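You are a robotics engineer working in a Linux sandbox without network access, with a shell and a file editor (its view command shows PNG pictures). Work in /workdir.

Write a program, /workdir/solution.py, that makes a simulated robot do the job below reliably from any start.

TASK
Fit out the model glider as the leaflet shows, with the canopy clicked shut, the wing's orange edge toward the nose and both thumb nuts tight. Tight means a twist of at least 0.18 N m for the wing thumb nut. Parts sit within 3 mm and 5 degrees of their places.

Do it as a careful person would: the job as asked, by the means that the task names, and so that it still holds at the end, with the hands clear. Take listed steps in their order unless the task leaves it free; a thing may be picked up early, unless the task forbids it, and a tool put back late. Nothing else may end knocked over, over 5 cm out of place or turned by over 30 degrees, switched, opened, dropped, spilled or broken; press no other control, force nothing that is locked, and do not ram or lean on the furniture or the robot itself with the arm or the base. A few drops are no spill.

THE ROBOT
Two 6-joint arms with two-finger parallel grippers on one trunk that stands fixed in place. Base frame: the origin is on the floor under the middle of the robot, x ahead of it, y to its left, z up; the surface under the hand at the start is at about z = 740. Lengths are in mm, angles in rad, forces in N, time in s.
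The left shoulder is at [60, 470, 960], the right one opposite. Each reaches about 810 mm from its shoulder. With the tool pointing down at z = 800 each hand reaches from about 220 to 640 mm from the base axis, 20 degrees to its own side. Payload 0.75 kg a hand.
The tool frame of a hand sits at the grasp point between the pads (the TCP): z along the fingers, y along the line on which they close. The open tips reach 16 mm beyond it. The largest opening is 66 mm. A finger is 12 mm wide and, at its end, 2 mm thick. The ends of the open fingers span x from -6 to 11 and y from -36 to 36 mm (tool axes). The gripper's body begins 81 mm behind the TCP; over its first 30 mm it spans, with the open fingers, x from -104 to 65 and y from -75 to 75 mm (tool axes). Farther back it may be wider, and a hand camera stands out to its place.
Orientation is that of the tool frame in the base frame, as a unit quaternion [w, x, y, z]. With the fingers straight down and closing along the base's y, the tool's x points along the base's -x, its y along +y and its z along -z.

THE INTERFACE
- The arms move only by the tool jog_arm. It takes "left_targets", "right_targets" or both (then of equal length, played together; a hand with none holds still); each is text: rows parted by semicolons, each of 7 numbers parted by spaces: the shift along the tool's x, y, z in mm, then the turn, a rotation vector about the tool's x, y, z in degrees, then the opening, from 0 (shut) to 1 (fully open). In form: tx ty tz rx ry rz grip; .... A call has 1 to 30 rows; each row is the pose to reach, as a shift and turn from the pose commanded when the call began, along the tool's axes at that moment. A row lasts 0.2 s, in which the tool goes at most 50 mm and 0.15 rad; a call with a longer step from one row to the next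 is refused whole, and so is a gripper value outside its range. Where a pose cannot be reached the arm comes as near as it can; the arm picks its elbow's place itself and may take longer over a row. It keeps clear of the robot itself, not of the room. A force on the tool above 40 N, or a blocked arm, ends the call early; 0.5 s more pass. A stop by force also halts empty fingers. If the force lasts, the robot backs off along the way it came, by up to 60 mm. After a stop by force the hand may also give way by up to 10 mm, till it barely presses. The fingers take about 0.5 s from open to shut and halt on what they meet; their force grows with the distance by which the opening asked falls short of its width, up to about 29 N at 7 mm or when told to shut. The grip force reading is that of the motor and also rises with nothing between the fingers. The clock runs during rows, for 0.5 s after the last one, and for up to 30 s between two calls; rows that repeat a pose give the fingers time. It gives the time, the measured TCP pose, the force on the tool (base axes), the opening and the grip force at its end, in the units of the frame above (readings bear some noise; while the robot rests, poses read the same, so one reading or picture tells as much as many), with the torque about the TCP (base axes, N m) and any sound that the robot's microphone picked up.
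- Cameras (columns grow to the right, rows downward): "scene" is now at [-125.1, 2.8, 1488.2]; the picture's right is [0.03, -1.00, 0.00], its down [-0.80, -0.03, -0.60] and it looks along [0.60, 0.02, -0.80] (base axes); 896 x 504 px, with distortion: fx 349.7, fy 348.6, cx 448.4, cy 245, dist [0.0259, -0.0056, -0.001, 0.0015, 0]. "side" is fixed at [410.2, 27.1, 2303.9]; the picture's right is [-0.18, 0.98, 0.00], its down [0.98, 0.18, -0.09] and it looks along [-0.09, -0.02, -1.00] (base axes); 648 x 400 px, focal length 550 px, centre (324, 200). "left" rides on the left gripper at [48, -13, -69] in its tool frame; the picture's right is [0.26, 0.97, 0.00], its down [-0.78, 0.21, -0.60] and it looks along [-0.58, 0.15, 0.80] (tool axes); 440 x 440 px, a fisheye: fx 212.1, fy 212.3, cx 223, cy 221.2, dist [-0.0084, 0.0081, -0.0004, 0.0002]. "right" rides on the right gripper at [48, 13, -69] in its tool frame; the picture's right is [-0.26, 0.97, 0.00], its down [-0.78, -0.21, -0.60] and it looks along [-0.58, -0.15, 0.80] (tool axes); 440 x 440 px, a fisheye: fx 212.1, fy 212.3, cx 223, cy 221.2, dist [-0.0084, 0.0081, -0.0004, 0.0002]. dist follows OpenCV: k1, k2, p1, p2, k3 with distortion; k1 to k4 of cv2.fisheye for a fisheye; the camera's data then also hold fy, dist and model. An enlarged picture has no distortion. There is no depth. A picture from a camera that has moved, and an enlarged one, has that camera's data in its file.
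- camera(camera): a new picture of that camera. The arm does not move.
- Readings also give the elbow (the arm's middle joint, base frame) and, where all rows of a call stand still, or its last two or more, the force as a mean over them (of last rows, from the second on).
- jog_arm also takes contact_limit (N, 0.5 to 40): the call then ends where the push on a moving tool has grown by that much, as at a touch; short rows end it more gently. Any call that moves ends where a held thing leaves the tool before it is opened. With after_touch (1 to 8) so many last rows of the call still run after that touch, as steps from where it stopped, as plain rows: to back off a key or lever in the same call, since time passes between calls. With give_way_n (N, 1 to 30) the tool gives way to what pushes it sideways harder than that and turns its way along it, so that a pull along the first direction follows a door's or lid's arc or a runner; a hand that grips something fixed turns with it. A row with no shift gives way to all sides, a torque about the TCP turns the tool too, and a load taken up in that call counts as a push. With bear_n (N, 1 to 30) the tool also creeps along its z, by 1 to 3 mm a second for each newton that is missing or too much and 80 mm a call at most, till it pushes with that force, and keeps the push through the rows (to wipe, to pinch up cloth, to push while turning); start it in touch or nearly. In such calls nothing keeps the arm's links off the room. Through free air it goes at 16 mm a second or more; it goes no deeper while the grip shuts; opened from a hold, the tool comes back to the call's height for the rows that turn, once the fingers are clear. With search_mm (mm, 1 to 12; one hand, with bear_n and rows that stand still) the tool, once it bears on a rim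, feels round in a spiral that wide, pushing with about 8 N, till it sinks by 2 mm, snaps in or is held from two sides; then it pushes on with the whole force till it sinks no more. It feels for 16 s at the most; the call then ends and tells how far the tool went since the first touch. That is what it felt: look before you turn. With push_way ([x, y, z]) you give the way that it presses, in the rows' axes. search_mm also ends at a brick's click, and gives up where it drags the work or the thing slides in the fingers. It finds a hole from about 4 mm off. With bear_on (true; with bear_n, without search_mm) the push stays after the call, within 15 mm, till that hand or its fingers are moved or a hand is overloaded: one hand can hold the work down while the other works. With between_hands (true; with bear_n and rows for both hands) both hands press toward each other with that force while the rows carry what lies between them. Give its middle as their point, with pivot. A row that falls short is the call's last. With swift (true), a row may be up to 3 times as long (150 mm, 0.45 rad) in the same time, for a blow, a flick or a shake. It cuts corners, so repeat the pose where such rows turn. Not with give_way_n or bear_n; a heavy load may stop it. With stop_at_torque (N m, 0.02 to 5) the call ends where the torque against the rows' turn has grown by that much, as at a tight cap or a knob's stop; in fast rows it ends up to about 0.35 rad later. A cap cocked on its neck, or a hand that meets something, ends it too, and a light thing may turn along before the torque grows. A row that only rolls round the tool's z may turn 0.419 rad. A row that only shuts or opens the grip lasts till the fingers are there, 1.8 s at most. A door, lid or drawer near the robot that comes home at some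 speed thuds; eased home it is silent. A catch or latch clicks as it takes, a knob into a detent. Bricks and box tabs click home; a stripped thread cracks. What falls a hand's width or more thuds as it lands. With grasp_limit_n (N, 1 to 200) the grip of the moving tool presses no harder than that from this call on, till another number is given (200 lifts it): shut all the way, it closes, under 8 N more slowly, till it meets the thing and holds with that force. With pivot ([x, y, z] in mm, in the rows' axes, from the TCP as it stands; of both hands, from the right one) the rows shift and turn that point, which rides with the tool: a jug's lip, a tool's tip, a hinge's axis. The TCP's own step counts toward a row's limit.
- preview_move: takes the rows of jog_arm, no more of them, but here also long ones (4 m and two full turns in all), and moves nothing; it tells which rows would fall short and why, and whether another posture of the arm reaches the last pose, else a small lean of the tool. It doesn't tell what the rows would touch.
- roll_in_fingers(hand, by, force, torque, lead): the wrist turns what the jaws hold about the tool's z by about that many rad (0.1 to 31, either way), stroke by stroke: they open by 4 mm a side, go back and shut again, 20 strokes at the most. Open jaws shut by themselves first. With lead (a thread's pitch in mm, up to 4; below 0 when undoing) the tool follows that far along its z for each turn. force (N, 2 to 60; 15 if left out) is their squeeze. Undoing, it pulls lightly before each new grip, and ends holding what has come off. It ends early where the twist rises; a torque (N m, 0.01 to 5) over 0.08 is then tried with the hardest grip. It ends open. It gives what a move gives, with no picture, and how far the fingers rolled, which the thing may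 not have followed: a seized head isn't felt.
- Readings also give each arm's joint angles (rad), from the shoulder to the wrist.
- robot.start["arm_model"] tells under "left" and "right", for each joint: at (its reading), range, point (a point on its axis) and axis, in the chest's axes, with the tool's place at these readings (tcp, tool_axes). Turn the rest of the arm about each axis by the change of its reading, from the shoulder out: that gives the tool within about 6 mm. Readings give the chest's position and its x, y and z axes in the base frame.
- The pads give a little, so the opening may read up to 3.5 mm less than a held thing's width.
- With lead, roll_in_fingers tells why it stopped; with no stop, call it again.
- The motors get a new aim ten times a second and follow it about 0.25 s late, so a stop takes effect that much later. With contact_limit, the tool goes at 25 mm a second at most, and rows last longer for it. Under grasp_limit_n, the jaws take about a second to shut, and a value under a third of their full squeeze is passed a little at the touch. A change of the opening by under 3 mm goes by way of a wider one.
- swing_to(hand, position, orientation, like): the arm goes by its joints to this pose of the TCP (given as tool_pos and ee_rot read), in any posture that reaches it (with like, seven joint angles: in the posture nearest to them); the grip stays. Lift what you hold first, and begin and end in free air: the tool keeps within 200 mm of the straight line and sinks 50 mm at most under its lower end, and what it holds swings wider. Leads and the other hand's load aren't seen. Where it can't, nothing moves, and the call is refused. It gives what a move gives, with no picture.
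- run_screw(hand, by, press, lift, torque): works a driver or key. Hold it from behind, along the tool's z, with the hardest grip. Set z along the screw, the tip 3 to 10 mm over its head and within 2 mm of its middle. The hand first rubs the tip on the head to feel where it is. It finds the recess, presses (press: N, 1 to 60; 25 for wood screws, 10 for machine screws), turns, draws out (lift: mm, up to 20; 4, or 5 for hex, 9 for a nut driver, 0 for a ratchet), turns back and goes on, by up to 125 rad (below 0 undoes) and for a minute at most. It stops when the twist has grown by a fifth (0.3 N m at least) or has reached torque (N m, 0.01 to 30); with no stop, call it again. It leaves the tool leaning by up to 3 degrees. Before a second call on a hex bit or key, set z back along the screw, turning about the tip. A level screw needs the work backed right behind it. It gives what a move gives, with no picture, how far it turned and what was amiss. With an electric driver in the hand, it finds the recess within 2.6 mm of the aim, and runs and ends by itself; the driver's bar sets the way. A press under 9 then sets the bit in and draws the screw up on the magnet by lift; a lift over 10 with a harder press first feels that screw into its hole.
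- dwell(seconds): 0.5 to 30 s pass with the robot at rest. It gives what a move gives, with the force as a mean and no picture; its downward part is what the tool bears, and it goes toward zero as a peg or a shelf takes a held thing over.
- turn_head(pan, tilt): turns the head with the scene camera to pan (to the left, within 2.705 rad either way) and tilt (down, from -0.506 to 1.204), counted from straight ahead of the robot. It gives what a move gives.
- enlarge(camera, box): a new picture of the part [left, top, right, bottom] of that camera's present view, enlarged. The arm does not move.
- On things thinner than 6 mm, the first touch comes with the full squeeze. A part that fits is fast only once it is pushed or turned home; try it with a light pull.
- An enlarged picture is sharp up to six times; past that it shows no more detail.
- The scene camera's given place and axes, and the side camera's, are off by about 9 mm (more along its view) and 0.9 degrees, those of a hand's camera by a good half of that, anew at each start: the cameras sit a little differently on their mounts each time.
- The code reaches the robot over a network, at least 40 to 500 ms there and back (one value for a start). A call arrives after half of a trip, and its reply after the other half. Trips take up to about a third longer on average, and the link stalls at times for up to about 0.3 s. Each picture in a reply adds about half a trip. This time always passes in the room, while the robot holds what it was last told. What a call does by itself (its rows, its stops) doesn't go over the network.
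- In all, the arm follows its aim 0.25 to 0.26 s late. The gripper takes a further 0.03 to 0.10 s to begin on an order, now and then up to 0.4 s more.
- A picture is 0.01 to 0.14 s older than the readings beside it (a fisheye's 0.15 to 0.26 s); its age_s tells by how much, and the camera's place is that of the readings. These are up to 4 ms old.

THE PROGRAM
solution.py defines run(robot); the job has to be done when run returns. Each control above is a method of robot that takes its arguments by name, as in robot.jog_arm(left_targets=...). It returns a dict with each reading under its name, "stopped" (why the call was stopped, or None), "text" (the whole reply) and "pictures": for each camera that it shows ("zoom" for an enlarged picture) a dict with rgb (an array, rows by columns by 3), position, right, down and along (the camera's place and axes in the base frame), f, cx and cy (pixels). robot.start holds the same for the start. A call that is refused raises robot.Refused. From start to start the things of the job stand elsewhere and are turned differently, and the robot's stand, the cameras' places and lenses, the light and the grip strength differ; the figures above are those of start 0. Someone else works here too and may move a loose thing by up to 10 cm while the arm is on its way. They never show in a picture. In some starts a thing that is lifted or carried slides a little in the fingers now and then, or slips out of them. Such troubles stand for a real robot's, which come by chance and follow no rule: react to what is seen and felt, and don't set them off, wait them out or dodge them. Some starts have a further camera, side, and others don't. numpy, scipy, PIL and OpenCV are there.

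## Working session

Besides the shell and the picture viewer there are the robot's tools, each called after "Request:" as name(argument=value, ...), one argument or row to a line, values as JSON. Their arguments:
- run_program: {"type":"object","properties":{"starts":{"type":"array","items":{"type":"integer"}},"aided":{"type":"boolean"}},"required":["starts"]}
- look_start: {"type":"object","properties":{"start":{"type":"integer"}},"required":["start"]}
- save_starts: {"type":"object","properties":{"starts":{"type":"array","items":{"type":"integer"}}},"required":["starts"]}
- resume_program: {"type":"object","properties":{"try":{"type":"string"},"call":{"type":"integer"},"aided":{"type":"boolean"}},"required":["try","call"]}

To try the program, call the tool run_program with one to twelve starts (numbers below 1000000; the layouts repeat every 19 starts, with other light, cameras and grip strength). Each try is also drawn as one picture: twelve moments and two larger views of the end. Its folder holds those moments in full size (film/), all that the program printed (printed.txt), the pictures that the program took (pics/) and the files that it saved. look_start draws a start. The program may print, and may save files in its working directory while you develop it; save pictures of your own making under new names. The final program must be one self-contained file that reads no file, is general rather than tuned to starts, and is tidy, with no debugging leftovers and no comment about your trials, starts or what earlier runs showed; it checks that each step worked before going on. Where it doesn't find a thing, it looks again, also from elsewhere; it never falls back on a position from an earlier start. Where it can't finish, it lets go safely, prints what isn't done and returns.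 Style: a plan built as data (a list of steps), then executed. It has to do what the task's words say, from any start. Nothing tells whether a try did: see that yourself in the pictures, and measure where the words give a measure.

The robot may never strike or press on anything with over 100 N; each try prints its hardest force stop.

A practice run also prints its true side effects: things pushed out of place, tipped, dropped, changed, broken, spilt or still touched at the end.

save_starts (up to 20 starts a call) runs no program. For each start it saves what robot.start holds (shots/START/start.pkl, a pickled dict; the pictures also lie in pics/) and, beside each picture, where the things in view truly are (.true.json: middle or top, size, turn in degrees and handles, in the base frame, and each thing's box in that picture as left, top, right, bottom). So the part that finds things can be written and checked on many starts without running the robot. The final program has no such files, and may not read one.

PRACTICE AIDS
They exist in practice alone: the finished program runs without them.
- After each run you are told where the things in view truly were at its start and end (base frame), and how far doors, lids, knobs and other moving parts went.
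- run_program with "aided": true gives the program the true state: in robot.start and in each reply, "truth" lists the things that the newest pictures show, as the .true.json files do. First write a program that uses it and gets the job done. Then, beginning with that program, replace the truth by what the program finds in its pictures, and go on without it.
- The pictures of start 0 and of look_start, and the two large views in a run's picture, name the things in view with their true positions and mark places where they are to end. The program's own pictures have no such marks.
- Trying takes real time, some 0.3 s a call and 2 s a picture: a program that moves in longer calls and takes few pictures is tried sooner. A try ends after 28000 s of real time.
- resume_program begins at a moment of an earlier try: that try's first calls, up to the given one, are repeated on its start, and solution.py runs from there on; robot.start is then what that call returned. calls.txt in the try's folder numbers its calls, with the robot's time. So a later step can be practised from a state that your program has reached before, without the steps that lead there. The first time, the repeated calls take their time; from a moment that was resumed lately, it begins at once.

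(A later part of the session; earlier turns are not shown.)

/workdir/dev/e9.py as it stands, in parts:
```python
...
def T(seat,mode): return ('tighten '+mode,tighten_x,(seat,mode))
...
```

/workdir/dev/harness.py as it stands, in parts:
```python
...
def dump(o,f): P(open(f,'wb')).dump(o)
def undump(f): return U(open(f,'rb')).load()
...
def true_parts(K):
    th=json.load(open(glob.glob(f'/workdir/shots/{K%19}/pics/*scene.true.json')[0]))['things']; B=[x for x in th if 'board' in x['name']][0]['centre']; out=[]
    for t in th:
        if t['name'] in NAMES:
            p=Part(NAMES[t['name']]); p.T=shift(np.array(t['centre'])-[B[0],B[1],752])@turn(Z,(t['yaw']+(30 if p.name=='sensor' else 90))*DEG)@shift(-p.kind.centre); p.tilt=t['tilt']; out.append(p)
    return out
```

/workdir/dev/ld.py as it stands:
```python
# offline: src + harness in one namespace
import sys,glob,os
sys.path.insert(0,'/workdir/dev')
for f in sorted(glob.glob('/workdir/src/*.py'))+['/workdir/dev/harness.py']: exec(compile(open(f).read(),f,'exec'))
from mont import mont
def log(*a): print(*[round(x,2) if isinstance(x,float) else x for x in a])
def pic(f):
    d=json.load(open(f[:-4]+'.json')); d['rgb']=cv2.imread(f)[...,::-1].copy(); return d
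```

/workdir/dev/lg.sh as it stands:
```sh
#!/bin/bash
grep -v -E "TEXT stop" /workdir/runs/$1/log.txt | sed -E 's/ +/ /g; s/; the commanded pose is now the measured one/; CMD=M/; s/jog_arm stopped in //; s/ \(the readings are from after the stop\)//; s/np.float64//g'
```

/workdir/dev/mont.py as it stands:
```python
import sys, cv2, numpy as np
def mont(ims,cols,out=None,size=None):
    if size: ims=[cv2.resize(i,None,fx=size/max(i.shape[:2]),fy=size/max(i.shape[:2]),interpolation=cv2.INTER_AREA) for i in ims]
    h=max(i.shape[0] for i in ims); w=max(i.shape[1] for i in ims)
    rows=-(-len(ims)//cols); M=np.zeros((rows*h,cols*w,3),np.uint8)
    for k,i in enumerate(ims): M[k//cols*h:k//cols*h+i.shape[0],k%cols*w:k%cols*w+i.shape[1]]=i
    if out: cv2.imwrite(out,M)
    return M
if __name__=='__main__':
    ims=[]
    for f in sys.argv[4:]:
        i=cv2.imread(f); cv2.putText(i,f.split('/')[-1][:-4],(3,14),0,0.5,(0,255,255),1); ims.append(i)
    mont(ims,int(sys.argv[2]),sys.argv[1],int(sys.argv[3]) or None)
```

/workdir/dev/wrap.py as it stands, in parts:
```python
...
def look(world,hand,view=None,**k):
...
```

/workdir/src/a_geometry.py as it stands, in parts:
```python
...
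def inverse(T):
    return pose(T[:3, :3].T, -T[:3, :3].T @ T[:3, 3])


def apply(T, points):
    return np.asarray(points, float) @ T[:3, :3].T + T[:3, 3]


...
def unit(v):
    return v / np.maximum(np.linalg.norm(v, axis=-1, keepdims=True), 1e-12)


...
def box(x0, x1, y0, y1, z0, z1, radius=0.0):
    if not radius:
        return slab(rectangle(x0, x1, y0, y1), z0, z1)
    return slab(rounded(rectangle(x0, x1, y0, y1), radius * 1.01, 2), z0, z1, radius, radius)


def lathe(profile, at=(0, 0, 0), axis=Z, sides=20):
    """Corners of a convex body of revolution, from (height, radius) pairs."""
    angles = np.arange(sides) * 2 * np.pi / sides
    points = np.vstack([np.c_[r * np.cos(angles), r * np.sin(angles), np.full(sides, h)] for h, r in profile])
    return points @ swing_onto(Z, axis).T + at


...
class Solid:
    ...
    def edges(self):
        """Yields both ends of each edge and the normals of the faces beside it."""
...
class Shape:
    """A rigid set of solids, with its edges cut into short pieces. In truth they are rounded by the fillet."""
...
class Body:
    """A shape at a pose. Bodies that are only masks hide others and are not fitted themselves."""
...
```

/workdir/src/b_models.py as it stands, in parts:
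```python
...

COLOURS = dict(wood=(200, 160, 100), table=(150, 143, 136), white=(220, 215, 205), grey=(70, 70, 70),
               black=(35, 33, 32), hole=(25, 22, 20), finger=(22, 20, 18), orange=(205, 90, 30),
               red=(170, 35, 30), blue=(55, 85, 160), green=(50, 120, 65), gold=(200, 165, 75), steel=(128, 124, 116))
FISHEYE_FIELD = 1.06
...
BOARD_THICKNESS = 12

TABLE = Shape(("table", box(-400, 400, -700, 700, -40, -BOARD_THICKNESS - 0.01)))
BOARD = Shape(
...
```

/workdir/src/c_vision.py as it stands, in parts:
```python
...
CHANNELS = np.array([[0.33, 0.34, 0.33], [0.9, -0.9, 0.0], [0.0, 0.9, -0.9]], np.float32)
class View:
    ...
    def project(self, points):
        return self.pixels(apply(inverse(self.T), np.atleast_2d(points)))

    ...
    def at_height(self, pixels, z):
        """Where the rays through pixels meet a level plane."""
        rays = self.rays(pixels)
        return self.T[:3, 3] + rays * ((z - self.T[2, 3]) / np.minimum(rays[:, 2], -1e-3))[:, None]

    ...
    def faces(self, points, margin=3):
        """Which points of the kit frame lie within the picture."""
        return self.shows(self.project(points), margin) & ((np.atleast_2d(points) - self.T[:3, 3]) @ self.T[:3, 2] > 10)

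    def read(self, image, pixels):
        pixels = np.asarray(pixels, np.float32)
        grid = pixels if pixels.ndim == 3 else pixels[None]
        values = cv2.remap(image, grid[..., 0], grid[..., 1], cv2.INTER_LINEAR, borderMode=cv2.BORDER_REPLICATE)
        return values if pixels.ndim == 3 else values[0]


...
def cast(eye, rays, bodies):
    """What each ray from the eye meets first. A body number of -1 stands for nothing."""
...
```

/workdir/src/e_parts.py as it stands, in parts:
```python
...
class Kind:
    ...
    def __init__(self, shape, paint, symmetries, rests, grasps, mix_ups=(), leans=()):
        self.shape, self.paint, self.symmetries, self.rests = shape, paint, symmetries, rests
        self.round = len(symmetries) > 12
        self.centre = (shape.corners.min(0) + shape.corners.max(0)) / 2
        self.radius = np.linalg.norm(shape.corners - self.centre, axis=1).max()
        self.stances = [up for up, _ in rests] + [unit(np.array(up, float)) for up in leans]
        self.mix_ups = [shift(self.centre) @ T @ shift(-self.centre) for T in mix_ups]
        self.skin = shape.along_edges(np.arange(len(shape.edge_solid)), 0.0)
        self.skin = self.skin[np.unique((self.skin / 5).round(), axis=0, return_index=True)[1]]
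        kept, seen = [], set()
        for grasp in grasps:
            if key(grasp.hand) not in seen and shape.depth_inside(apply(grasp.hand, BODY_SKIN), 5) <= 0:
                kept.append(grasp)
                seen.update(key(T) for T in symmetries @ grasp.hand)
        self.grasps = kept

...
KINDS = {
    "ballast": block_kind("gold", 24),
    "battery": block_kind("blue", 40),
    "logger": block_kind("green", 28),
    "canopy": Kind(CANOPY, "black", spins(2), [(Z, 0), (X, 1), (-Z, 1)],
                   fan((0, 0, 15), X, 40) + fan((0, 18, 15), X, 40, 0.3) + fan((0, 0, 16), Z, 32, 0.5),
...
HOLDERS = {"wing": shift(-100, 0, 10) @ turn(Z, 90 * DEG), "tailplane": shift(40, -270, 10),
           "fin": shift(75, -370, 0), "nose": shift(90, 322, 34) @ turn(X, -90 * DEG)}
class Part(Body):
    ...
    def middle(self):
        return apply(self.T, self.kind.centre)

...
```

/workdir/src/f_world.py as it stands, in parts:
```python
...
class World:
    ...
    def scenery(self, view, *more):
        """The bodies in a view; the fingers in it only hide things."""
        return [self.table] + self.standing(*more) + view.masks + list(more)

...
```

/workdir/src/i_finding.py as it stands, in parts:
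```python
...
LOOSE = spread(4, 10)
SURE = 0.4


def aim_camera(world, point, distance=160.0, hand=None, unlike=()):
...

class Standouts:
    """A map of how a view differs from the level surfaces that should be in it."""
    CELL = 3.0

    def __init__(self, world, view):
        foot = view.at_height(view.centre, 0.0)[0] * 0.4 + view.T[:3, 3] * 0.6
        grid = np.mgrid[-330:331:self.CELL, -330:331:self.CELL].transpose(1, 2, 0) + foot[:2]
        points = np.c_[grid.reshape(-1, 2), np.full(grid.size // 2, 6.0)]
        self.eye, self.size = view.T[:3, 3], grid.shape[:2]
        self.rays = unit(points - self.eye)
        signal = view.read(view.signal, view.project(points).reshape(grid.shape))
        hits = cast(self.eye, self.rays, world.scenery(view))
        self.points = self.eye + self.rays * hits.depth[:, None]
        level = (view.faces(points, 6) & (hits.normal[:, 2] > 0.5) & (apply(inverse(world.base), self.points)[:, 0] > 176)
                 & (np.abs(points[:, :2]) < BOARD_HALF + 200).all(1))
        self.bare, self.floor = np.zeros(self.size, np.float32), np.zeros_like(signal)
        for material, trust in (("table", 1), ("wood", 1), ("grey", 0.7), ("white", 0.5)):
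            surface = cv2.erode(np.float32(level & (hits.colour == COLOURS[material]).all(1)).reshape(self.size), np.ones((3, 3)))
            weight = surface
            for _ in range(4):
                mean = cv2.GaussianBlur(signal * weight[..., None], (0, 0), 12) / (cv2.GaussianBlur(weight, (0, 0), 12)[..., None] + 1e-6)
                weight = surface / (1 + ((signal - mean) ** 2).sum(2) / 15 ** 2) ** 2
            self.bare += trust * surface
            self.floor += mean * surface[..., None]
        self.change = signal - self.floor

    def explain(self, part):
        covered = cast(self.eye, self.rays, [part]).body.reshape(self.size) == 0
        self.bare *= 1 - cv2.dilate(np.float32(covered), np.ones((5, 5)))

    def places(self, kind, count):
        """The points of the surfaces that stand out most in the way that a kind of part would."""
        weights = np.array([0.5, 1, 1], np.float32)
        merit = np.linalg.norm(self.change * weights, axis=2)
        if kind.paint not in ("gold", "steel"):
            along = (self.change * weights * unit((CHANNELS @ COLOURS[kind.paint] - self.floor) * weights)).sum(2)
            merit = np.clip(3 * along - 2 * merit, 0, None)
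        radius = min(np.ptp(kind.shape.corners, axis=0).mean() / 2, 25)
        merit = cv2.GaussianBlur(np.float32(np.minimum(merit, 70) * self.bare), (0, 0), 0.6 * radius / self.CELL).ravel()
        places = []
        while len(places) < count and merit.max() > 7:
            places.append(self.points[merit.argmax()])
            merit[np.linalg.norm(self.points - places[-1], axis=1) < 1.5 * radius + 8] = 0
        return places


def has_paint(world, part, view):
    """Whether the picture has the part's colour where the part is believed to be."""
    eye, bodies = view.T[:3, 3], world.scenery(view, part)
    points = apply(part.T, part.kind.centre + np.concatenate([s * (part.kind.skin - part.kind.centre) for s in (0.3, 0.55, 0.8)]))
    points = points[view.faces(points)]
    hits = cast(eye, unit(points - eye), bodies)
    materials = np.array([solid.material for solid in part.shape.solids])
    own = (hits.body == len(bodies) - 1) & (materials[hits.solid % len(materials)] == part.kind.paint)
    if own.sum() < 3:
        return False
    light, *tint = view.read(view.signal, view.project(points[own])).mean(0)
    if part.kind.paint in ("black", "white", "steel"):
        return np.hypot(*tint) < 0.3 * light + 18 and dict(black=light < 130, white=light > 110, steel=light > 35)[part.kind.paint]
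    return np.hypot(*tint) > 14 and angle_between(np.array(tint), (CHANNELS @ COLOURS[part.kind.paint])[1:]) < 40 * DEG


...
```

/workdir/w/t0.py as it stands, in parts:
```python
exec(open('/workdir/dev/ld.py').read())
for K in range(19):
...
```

```bash
cd /workdir && cat > w/s0.py <<'EOF'
exec(open('/workdir/dev/ld.py').read())
os.makedirs('/workdir/w/sv',exist_ok=True)
jobs=[('011',K,n) for K,n in((1,33),(12,33),(14,35),(17,34),(2,35),(4,33),(6,35))]+[('013',K,60) for K in(0,4,6,12)]
for r,K,last in jobs[int(sys.argv[1])::2]:
    for f in sorted(glob.glob(f'/workdir/runs/{r}_start{K}/ck/look*.pkl')):
        n=int(f[-8:-4])
        if n>last: break
        try:
            o=undump(f); world,side,view=o[:3]; hand=world.hands[side]
            for p in world.parts: p.T=HOLDERS.get(p.name); p.seat=None
            view=world.look(hand,view)
            dump((world,view,K),f'/workdir/w/sv/{r}_{K:02d}_{n:03d}.pkl'); print(r,K,n,view.T[:3,3].round(),world.seen,flush=True)
        except Exception as e: print(f,repr(e))
EOF
(OMP_NUM_THREADS=1 python3 w/s0.py 0 > w/o1.txt 2>&1 & OMP_NUM_THREADS=1 python3 w/s0.py 1 > w/o2.txt 2>&1; wait); wc -l w/o1.txt w/o2.txt; head -30 w/o1.txt; ls w/sv | wc -l
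```

```text
  57 w/o1.txt
  49 w/o2.txt
 106 total
011 1 5 [-45. 314. 282.] 0.6240198445215408
011 1 10 [ -64. -332.  288.] None
011 1 12 [  13. -326.  245.] None
011 1 16 [ -46. -417.  250.] None
011 1 18 [  50. -413.  247.] None
011 1 20 [ -47. -209.  247.] 0.6041835251206178
011 1 26 [-10. 326. 234.] 0.602614219573102
011 1 30 [-79. 400. 248.] None
011 14 5 [-48. 304. 276.] None
011 14 10 [ -55. -332.  264.] None
011 14 12 [  26. -336.  232.] 0.6910107463722581
011 14 16 [ -44. -411.  230.] None
011 14 20 [  56. -419.  234.] None
011 14 24 [ -71. -213.  234.] 0.5661059744052278
011 14 27 [ 15. 295. 236.] 0.5175849888376347
011 14 32 [-52. 381. 237.] None
011 2 5 [-20. 297. 270.] 0.5052177012064293
011 2 10 [ -53. -332.  268.] None
011 2 12 [  19. -321.  229.] None
011 2 16 [ -78. -420.  237.] None
011 2 21 [  54. -411.  232.] None
011 2 26 [ -44. -220.  235.] 0.7062247023866836
011 2 29 [ 27. 327. 240.] None
011 2 32 [-67. 374. 242.] 0.5330711102981396
011 6 5 [ -6. 299. 263.] 0.5815801848024721
011 6 10 [ -22. -351.  268.] None
011 6 12 [  51. -324.  240.] None
011 6 17 [ -48. -433.  235.] None
011 6 21 [  47. -426.  234.] None
011 6 24 [ -81. -225.  240.] 0.6236061137029997
106
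```

```bash
cd /workdir && cat > w/s1.py <<'EOF'
exec(open('/workdir/dev/ld.py').read())
ims=[]
for f in sys.argv[1:]:
    world,view,K=undump(f); s=Standouts(world,view)
    ch=np.clip(128+s.change@np.linalg.inv(CHANNELS).T*1.2,0,255)*(0.35+0.65*s.bare[...,None])
    a=cv2.resize(view.rgb[...,::-1],(440,440)); b=cv2.resize(ch[::-1,::-1,::-1].astype(np.uint8),(440,440))
    ims.append(np.hstack([a,b]))
cv2.imwrite('w/m.png',np.vstack([np.hstack(ims[i:i+2]) for i in range(0,len(ims),2)]))
EOF
ls w/sv | tr '\n' ' '; python3 w/s1.py w/sv/013_04_005.pkl w/sv/013_04_010.pkl w/sv/013_04_023.pkl w/sv/013_06_013.pkl w/sv/011_17_010.pkl w/sv/011_02_021.pkl
```

```text
011_01_005.pkl 011_01_010.pkl 011_01_012.pkl 011_01_016.pkl 011_01_018.pkl 011_01_020.pkl 011_01_026.pkl 011_01_030.pkl 011_02_005.pkl 011_02_010.pkl 011_02_012.pkl 011_02_016.pkl 011_02_021.pkl 011_02_026.pkl 011_02_029.pkl 011_02_032.pkl 011_04_005.pkl 011_04_010.pkl 011_04_012.pkl 011_04_017.pkl 011_04_021.pkl 011_04_024.pkl 011_04_028.pkl 011_04_030.pkl 011_06_005.pkl 011_06_010.pkl 011_06_012.pkl 011_06_017.pkl 011_06_021.pkl 011_06_024.pkl 011_06_028.pkl 011_06_031.pkl 011_12_005.pkl 011_12_010.pkl 011_12_012.pkl 011_12_016.pkl 011_12_020.pkl 011_12_022.pkl 011_12_027.pkl 011_12_030.pkl 011_14_005.pkl 011_14_010.pkl 011_14_012.pkl 011_14_016.pkl 011_14_020.pkl 011_14_024.pkl 011_14_027.pkl 011_14_032.pkl 011_17_005.pkl 011_17_010.pkl 011_17_012.pkl 011_17_015.pkl 011_17_020.pkl 011_17_023.pkl 011_17_027.pkl 011_17_030.pkl 013_00_005.pkl 013_00_010.pkl 013_00_013.pkl 013_00_020.pkl 013_00_025.pkl 013_00_030.pkl 013_00_034.pkl 013_00_039.pkl 013_00_046.pkl 013_00_050.pkl 013_00_054.pkl 013_00_058.pkl 013_04_005.pkl 013_04_010.pkl 013_04_013.pkl 013_04_023.pkl 013_04_029.pkl 013_04_033.pkl 013_04_037.pkl 013_04_041.pkl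 013_04_045.pkl 013_04_049.pkl 013_04_052.pkl 013_04_056.pkl 013_04_059.pkl 013_06_005.pkl 013_06_010.pkl 013_06_013.pkl 013_06_020.pkl 013_06_025.pkl 013_06_028.pkl 013_06_032.pkl 013_06_037.pkl 013_06_045.pkl 013_06_048.pkl 013_06_051.pkl 013_06_055.pkl 013_06_059.pkl 013_12_005.pkl 013_12_010.pkl 013_12_013.pkl 013_12_021.pkl 013_12_026.pkl 013_12_031.pkl 013_12_036.pkl 013_12_043.pkl 013_12_047.pkl 013_12_053.pkl 013_12_057.pkl 013_12_060.pkl 
```

View /workdir/w/m.png

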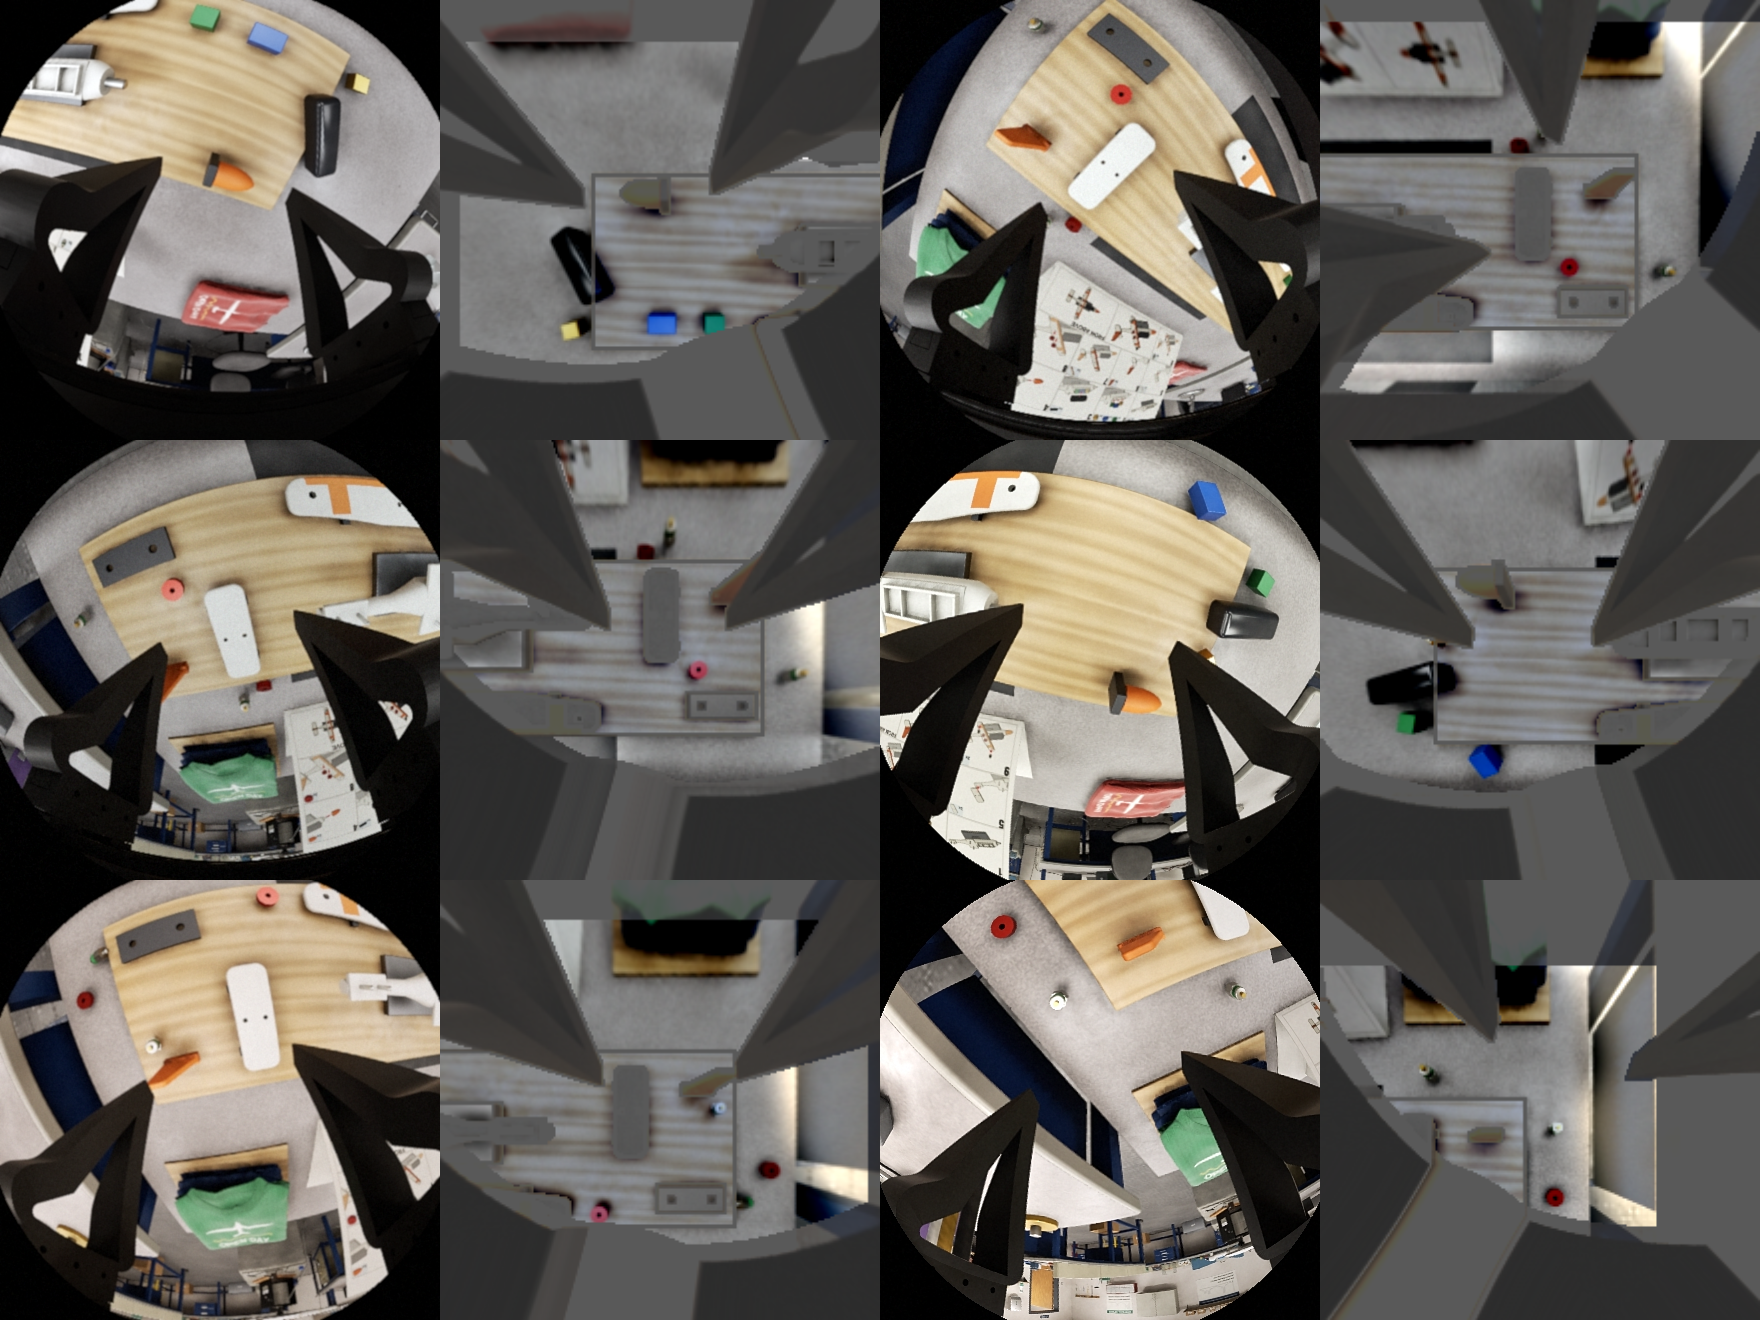

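```bash
cd /workdir && python3 - <<'EOF'
import re
p='src/i_finding.py'; s=open(p).read()
old=s[s.index("class Standouts:"):s.index("def has_paint")]
new='''class Standouts:
    """A map of how a view differs from the level surfaces that should be in it."""
    CELL = 3.0

    def __init__(self, world, view):
        foot = view.at_height(view.centre, 0.0)[0] * 0.4 + view.T[:3, 3] * 0.6
        grid = np.mgrid[-330:331:self.CELL, -330:331:self.CELL].transpose(1, 2, 0) + foot[:2]
        points = np.c_[grid.reshape(-1, 2), np.full(grid.size // 2, 6.0)]
        self.eye, self.size = view.T[:3, 3], grid.shape[:2]
        self.rays = unit(points - self.eye)
        signal = view.read(view.signal, view.project(points).reshape(grid.shape))
        expected = [Body(part.shape, part.holder) for part in world.parts if part.holder is not None]
        hits = cast(self.eye, self.rays, world.scenery(view) + expected)
        self.points = self.eye + self.rays * hits.depth[:, None]
        level = view.faces(points, 6) & (hits.normal[:, 2] > 0.5) & (apply(inverse(world.base), self.points)[:, 0] > 176)
        self.bare, self.floor = np.zeros(self.size, np.float32), np.zeros_like(signal)
        for material, trust in (("table", 1), ("wood", 1), ("mat", 1), ("grey", 0.7), ("white", 0.4)):
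            surface = cv2.erode(np.float32(level & (hits.colour == COLOURS[material]).all(1)).reshape(self.size), np.ones((3, 3)))
            weight = surface
            for _ in range(4):
                mean = cv2.GaussianBlur(signal * weight[..., None], (0, 0), 12) / (cv2.GaussianBlur(weight, (0, 0), 12)[..., None] + 1e-6)
                weight = surface / (1 + ((signal - mean) ** 2).sum(2) / 15 ** 2) ** 2
            self.bare += trust * surface
            self.floor += mean * surface[..., None]
        self.change = signal - self.floor
        self.free = ((self.points[:, :2] > FREE_TABLE[0]) & (self.points[:, :2] < FREE_TABLE[1])).all(1)

    def explain(self, part):
        covered = cast(self.eye, self.rays, [part]).body.reshape(self.size) == 0
        self.bare *= 1 - cv2.dilate(np.float32(covered), np.ones((5, 5)))

    def merit(self, kind):
        """How much each point of the surfaces stands out in the way that a kind of part would."""
        weights = np.array([0.5, 1, 1], np.float32)
        merit = np.linalg.norm(self.change * weights, axis=2)
        if kind.paint not in ("gold", "steel"):
            along = (self.change * weights * unit((CHANNELS @ COLOURS[kind.paint] - self.floor) * weights)).sum(2)
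            merit = np.clip(3 * along - 2 * merit, 0, None)
        merit = np.float32(np.minimum(merit, 70) * self.bare)
        # What runs on for longer than the part is something else.
        length = int((2 * kind.radius + 45) / self.CELL)
        merit -= np.maximum(*[cv2.morphologyEx(merit, cv2.MORPH_OPEN, np.ones(line)) for line in ((1, length), (length, 1))])
        return cv2.GaussianBlur(merit, (0, 0), 0.6 * kind.girth / self.CELL).ravel() * self.free

    def places(self, kind, count, least):
        merit, places = self.merit(kind), []
        while len(places) < count and merit.max() > least:
            places.append(self.points[merit.argmax()])
            merit[np.linalg.norm(self.points - places[-1], axis=1) < 1.5 * kind.girth + 8] = 0
        return places


'''
s=s.replace(old,new).replace("SURE = 0.4\n","SURE = 0.4\nFREE_TABLE = np.array([(-300, -518), (225, 620)])\n")
open(p,'w').write(s)
p='src/e_parts.py'; s=open(p).read()
s=s.replace("        self.stances = ","        self.girth = min(np.ptp(shape.corners, axis=0).mean() / 2, 25)\n        self.stances = ")
open(p,'w').write(s)
EOF
cat > w/s2.py <<'EOF'
# mean top-down picture of the table in the kit frame
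exec(open('/workdir/dev/ld.py').read())
grid=np.mgrid[400:-351:-2,700:-701:-2].transpose(1,2,0).astype(float); pts=np.c_[grid.reshape(-1,2),np.full(grid.size//2,-12.)]
acc=[]
for f in sorted(glob.glob('w/sv/*.pkl'))[::2]:
    world,view,K=undump(f)
    im=view.read(view.rgb,view.project(pts).reshape(grid.shape)).astype(np.float32)
    h=cast(view.T[:3,3],unit(pts-view.T[:3,3]),view.masks)
    ok=(view.faces(pts,8)&(h.body<0)&(np.linalg.norm(pts-view.T[:3,3],axis=1)<480)).reshape(grid.shape[:2]); im[~ok]=np.nan; acc.append(im.astype(np.float16))
m=np.nan_to_num(np.nanmedian(np.array(acc),0)).astype(np.uint8)
m=cv2.resize(m,None,fx=2,fy=2)
for x in range(-300,401,100): cv2.putText(m,str(x),(2,400-x),0,.4,(255,0,0)); m[400-x if x<400 else 0,::8]=(255,0,0)
for y in range(-600,601,100): cv2.putText(m,str(y),(700-y,12),0,.4,(255,0,0)); m[::8,700-y]=(255,0,0)
cv2.imwrite('w/m.png',m[...,::-1])
EOF
python3 w/s2.py 2>/dev/null
```

```text
(no output)
```

View /workdir/w/m.png

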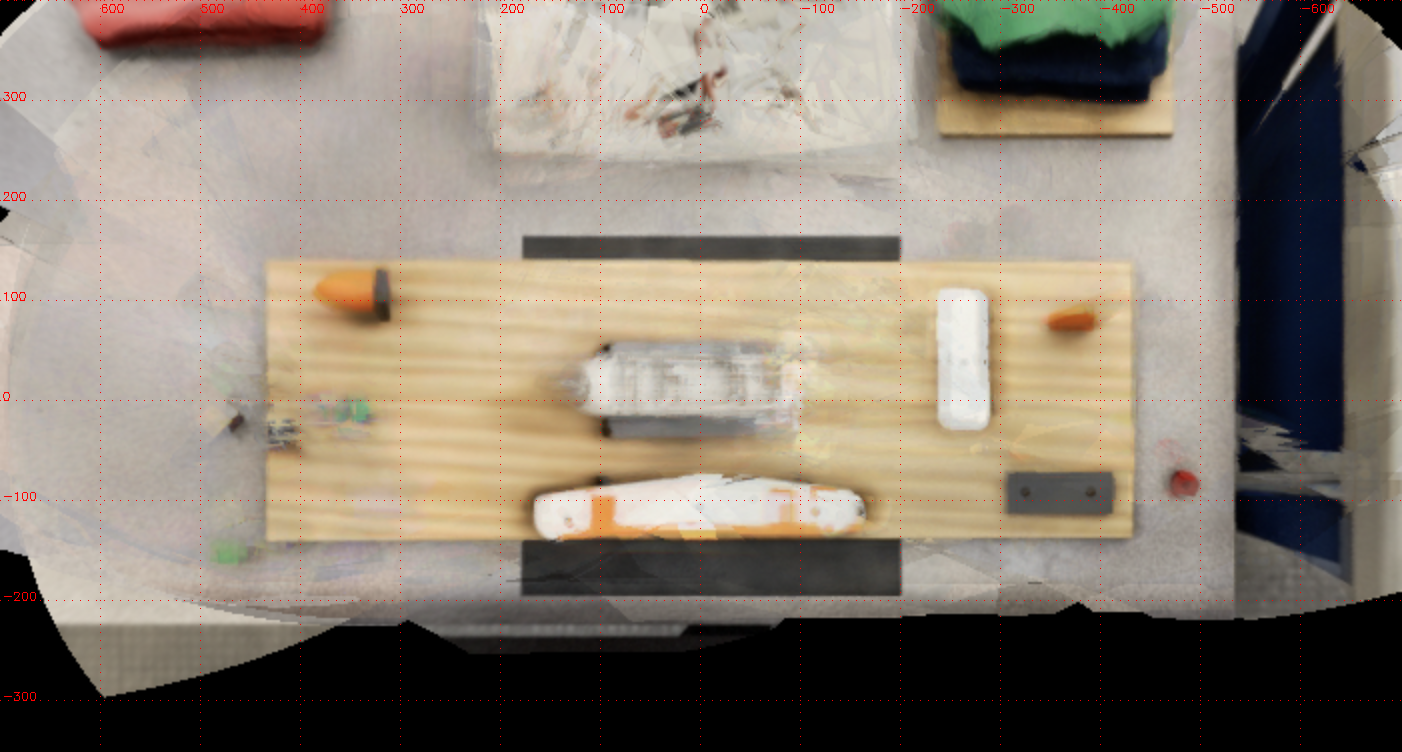

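```bash
cd /workdir && python3 - <<'EOF'
p='src/b_models.py'; s=open(p).read()
s=s.replace('''TABLE = Shape(("table", box(-400, 400, -700, 700, -40, -BOARD_THICKNESS - 0.01)))''','''TABLE = Shape(("table", box(-222, 500, -535, 740, -40, -BOARD_THICKNESS - 0.02)),
              ("mat", box(-195, 163, -200, 177, -20, -BOARD_THICKNESS - 0.01)))''')
s=s.replace("table=(150, 143, 136), white=(220, 215, 205), grey=(70, 70, 70),\n               black=(35, 33, 32),","table=(150, 143, 136), white=(220, 215, 205), grey=(70, 70, 70),\n               mat=(48, 47, 46), black=(35, 33, 32),")
s=s.replace("orange=(205, 90, 30),\n               red=(170, 35, 30), blue=(55, 85, 160), green=(50, 120, 65), gold=(200, 165, 75), steel=(128, 124, 116))","orange=(205, 90, 30),\n               red=(170, 35, 30), blue=(55, 85, 160), green=(50, 120, 65), gold=(200, 165, 75), steel=(128, 124, 116))")
open(p,'w').write(s)
p='src/i_finding.py'; s=open(p).read()
s=s.replace("FREE_TABLE = np.array([(-300, -518), (225, 620)])","FREE_TABLE = np.array([(-215, -528), (228, 620)])")
open(p,'w').write(s)
EOF
cat > w/s3.py <<'EOF'
exec(open('/workdir/dev/ld.py').read())
rows=[]; fal=[]
for f in sorted(glob.glob('w/sv/*.pkl')):
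    world,view,K=undump(f); truth=true_parts(K)
    for p in world.parts: p.kind=KINDS[p.name]
    s=Standouts(world,view); eye=view.T[:3,3]
    for name in('canopy','battery','logger','nut','ballast','sensor'):
        kind=KINDS[name]; m=s.merit(kind); pl=s.places(kind,6,4); vals=[m[np.linalg.norm(s.points-p,axis=1).argmin()] for p in pl]
        def owner(p):
            for t in truth:
                d=np.linalg.norm(np.cross(unit(p-eye),t.middle()-eye))
                if d<t.kind.radius+4: return t
        own=[owner(p) for p in pl]
        for t in truth:
            if t.name!=name: continue
            ring=lathe([(0,10)],t.middle(),sides=6); vis=view.faces(ring,6).all() and (cast(eye,unit(ring-eye),view.masks).body<0).all()
            if vis:
                k=own.index(t) if t in own else None
                rank=None if k is None else sum(o is None for o in own[:k])
                rows.append((name,f[5:-4],np.linalg.norm(t.middle()-eye),rank,0 if k is None else vals[k],t.middle().round()))
        fal+=[(name,f[5:-4],v,p.round()) for p,v,o in zip(pl,vals,own) if o is None]
for name in('canopy','battery','logger','nut','ballast','sensor'):
    r=[x for x in rows if x[0]==name and x[2]<420]; v=np.array([x[4] for x in r]); fv=np.array([x[2] for x in fal if x[0]==name]+[0])
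    print(name,len(r),'true pct',np.percentile(v,[5,10,25,50]).round(),'rank0',sum(x[3]==0 for x in r),'false>7,10,14,18 per view',[(fv>t).sum()/106 for t in(7,10,14,18)])
    print('   weak',[(x[1],int(x[2]),x[3],int(x[4]),x[5]) for x in r if x[4]<14 or x[3]][:12])
    print('   false',[(x[1],int(x[2]),x[3]) for x in sorted(fal,key=lambda x:-x[2]) if x[0]==name][:8])
EOF
python3 w/s3.py | sed 's/array(//g; s/np.float64//g; s/\.,/,/g; s/  */ /g'
```

```text
canopy 32 true pct [41. 43. 47. 53.] rank0 32 false>7,10,14,18 per view [(1.4528301886792452), (0.8962264150943396), (0.5283018867924528), (0.3113207547169811)]
 weak []
 false [('011_14_012', 28, [ 98, -349, 176.])), ('011_17_030', 27, [ -5, 318, 209.])), ('011_14_010', 27, [ 17, -329, 213.])), ('011_02_021', 26, [ 119, -404, 174.])), ('013_04_037', 26, [ 118, -299, 182.])), ('011_14_020', 26, [ 112, -397, 182.])), ('011_01_018', 26, [ 116, -394, 185.])), ('013_06_045', 26, [ 120, -287, 169.]))]
battery 28 true pct [54. 55. 60. 63.] rank0 28 false>7,10,14,18 per view [(0.04716981132075472), (0.009433962264150943), (0.0), (0.0)]
 weak []
 false [('011_01_012', 11, [ 91, -358, 183.])), ('011_06_012', 9, [ 116, -308, 183.])), ('011_06_005', 8, [-148, 381, -12.])), ('013_06_005', 7, [-152, 384, -12.])), ('011_01_005', 7, [-165, 454, -12.])), ('011_17_027', 6, [-36, 392, -0.])), ('011_14_020', 5, [ 112, -397, 183.])), ('011_17_020', 5, [ 112, -396, 182.]))]
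logger 29 true pct [44. 52. 60. 62.] rank0 29 false>7,10,14,18 per view [(0.12264150943396226), (0.02830188679245283), (0.009433962264150943), (0.0)]
 weak []
 false [('011_14_010', 14, [ 18, -329, 218.])), ('011_12_020', 11, [ 97, -376, 201.])), ('011_02_032', 10, [-117, 461, -12.])), ('011_02_032', 9, [-107, 494, -12.])), ('011_02_005', 9, [-111, 498, -12.])), ('013_04_037', 9, [ 130, -282, 180.])), ('013_06_013', 8, [-129, 466, -12.])), ('011_01_010', 8, [ 18, -348, 233.]))]
nut 79 true pct [39. 44. 52. 58.] rank0 79 false>7,10,14,18 per view [(0.25471698113207547), (0.09433962264150944), (0.02830188679245283), (0.0)]
 weak []
 false [('013_12_031', 17, [166, 383, 170.])), ('011_14_027', 15, [ 91, 325, 184.])), ('013_04_052', 14, [ 49, 153, 195.])), ('011_04_028', 12, [ 65, 248, 211.])), ('013_12_060', 12, [ 100, -369, 179.])), ('013_04_037', 12, [ 99, -218, 199.])), ('011_01_016', 12, [ 58, -383, -0.])), ('011_06_028', 11, [ 65, 255, 196.]))]
ballast 30 true pct [ 0. 0. 34. 42.] rank0 22 false>7,10,14,18 per view [(2.0), (1.9339622641509433), (1.6886792452830188), (1.0660377358490567)]
 weak [('011_02_032', 263, 1, 34, [ 56, 412, 12.])), ('011_06_031', 236, None, 0, [ 30, 419, 12.])), ('011_12_030', 254, 1, 38, [-17, 472, 0.])), ('011_14_005', 297, None, 0, [-132, 414, 12.])), ('011_14_032', 240, 1, 46, [-132, 414, 12.])), ('013_00_034', 241, None, 0, [-125, 413, 12.])), ('013_06_032', 238, None, 0, [ 30, 419, 12.])), ('013_12_036', 262, 1, 36, [-17, 472, 0.]))]
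 false [('011_06_031', 47, [ 79, 337, -0.])), ('011_14_032', 47, [ 78, 336, -0.])), ('011_02_032', 43, [ 80, 334, -0.])), ('011_12_030', 41, [ 81, 334, -0.])), ('013_12_021', 39, [ -2, 122, -0.])), ('013_00_034', 39, [ 79, 338, -0.])), ('013_06_032', 38, [ 79, 334, -0.])), ('013_12_036', 38, [ 81, 336, -0.]))]
sensor 83 true pct [21. 23. 27. 30.] rank0 74 false>7,10,14,18 per view [(2.009433962264151), (1.9433962264150944), (1.6981132075471699), (1.0566037735849056)]
 weak [('011_04_017', 244, 1, 20, [ -43, -470, 6.])), ('011_17_020', 218, 1, 22, [ 43, -395, 18.])), ('013_00_010', 248, None, 0, [ -57, -300, 18.])), ('013_00_050', 403, 1, 21, [ 142, -482, -4.])), ('013_00_050', 230, 1, 22, [ -57, -300, 18.])), ('013_04_029', 260, 1, 19, [ -43, -470, 6.])), ('013_06_045', 295, 1, 24, [ 96, -453, 6.])), ('013_12_021', 409, 1, 36, [ 92, -170, 18.])), ('013_12_047', 230, 1, 18, [ 56, -206, 18.]))]
 false [('011_06_031', 48, [ 79, 337, -0.])), ('011_14_032', 47, [ 78, 336, -0.])), ('011_02_032', 43, [ 80, 334, -0.])), ('011_12_030', 41, [ 81, 334, -0.])), ('013_00_034', 39, [ 79, 338, -0.])), ('013_12_021', 39, [ -2, 122, -0.])), ('013_06_032', 38, [ 79, 334, -0.])), ('013_12_036', 38, [ 81, 336, -0.]))]
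```

```bash
cd /workdir && python3 - <<'EOF'
p='src/i_finding.py'; s=open(p).read()
s=s.replace('''        level = view.faces(points, 6) & (hits.normal[:, 2] > 0.5) & (apply(inverse(world.base), self.points)[:, 0] > 176)
''','''        beside_fingers = cv2.dilate(np.float32(self.points[:, 2] > 110).reshape(self.size), np.ones((7, 7))).ravel() > 0
        level = view.faces(points, 6) & (hits.normal[:, 2] > 0.5) & ~beside_fingers & (apply(inverse(world.base), self.points)[:, 0] > 176)
''')
s=s.replace('''        self.free = ((self.points[:, :2] > FREE_TABLE[0]) & (self.points[:, :2] < FREE_TABLE[1])).all(1)
''','''        self.free = level & ((self.points[:, :2] > FREE_TABLE[0]) & (self.points[:, :2] < FREE_TABLE[1])).all(1)
''')
s=s.replace('''        merit = np.linalg.norm(self.change * weights, axis=2)
        if kind.paint not in ("gold", "steel"):
            along = (self.change * weights * unit((CHANNELS @ COLOURS[kind.paint] - self.floor) * weights)).sum(2)
            merit = np.clip(3 * along - 2 * merit, 0, None)
''','''        change = self.change * weights
        if kind.paint in METALS:
            # Metal may have any brightness. Unlike a shadow it has sharp edges.
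            near = np.float32(self.bare > 0)[..., None]
            smooth = cv2.GaussianBlur(change * near, (0, 0), 1.5) / (cv2.GaussianBlur(near, (0, 0), 1.5)[..., None] + 1e-6)
            merit = 3 * np.linalg.norm(change - smooth, axis=2)
        else:
            along = (change * unit((CHANNELS @ COLOURS[kind.paint] - self.floor) * weights)).sum(2)
            merit = np.clip(3 * along - 2 * np.linalg.norm(change, axis=2), 0, None)
''')
s=s.replace("SURE = 0.4\n","SURE = 0.4\nMETALS = \"gold\", \"steel\"\n")
open(p,'w').write(s)
EOF
sed -i 's/s.places(kind,6,4)/s.places(kind,16,4)/' w/s3.py;  python3 w/s3.py | sed 's/array(//g; s/np.float64//g; s/\.,/,/g; s/  */ /g; s/\(\.[0-9][0-9]\)[0-9]*/\1/g'
```

```text
canopy 32 true pct [41. 43. 46. 52.] rank0 32 false>7,10,14,18 per view [(1.56), (0.57), (0.19), (0.03)]
 weak []
 false [('013_00_020', 19, [ -3, 126, -0.])), ('011_01_030', 18, [ 82, 339, -0.])), ('013_12_021', 18, [ -2, 122, -0.])), ('011_06_031', 18, [ 79, 337, -0.])), ('011_14_032', 17, [ 78, 336, -0.])), ('013_06_028', 17, [226, 205, -12.])), ('013_04_045', 17, [ 42, -245, -0.])), ('013_12_036', 16, [-160, 453, -12.]))]
battery 28 true pct [54. 55. 57. 63.] rank0 28 false>7,10,14,18 per view [(0.03), (0.00), (0.0), (0.0)]
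 weak []
 false [('013_00_005', 11, [-116, 296, -0.])), ('011_06_005', 8, [-148, 381, -12.])), ('013_06_005', 7, [-152, 384, -12.])), ('011_01_005', 7, [-165, 454, -12.])), ('011_04_005', 6, [-124, 338, -0.])), ('011_17_027', 6, [-36, 392, -0.])), ('011_04_005', 5, [-124, 307, -0.])), ('011_04_030', 5, [-122, 299, -0.]))]
logger 29 true pct [44. 52. 60. 61.] rank0 29 false>7,10,14,18 per view [(0.08), (0.00), (0.0), (0.0)]
 weak []
 false [('011_02_032', 10, [-117, 461, -12.])), ('011_02_032', 9, [-107, 494, -12.])), ('011_02_005', 9, [-111, 498, -12.])), ('013_06_013', 8, [-129, 466, -12.])), ('013_00_034', 8, [-169, 484, -12.])), ('011_02_005', 7, [-117, 460, -12.])), ('013_00_005', 7, [-174, 460, -12.])), ('013_06_032', 7, [-128, 454, -12.]))]
nut 79 true pct [39. 44. 52. 57.] rank0 79 false>7,10,14,18 per view [(0.11), (0.00), (0.0), (0.0)]
 weak []
 false [('011_01_016', 11, [ -13, -143, -0.])), ('011_01_016', 8, [ 18, -297, -0.])), ('011_01_012', 8, [ 184, -247, -12.])), ('011_06_012', 8, [-104, -501, -12.])), ('011_01_010', 7, [-132, -283, -0.])), ('011_06_010', 7, [ 201, -301, -12.])), ('011_17_020', 7, [ 56, -370, -0.])), ('011_04_012', 7, [ -62, -312, -0.]))]
ballast 30 true pct [25. 26. 28. 37.] rank0 30 false>7,10,14,18 per view [(5.30), (2.33), (0.57), (0.09)]
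 weak []
 false [('011_01_012', 24, [ 187, -260, -12.])), ('011_01_018', 24, [ 185, -252, -12.])), ('013_06_028', 23, [216, 182, -12.])), ('013_06_028', 21, [226, 153, -12.])), ('011_01_018', 20, [ 166, -233, -12.])), ('013_06_051', 20, [ -76, -505, -12.])), ('011_01_020', 19, [ 191, -273, -12.])), ('013_06_055', 18, [ 183, -292, -12.]))]
sensor 83 true pct [21. 24. 26. 31.] rank0 81 false>7,10,14,18 per view [(5.25), (2.40), (0.59), (0.12)]
 weak [('011_02_010', 328, 1, 17, [ 84, -475, 6.])), ('013_00_010', 338, 1, 14, [ 142, -482, -4.]))]
 false [('011_01_012', 24, [ 187, -260, -12.])), ('011_01_018', 24, [ 185, -252, -12.])), ('013_06_028', 23, [216, 182, -12.])), ('013_06_028', 21, [226, 153, -12.])), ('011_01_018', 20, [ 166, -233, -12.])), ('011_02_010', 20, [ -22, -506, -12.])), ('013_06_051', 20, [ -76, -505, -12.])), ('011_04_024', 19, [ -17, -341, -0.]))]
```

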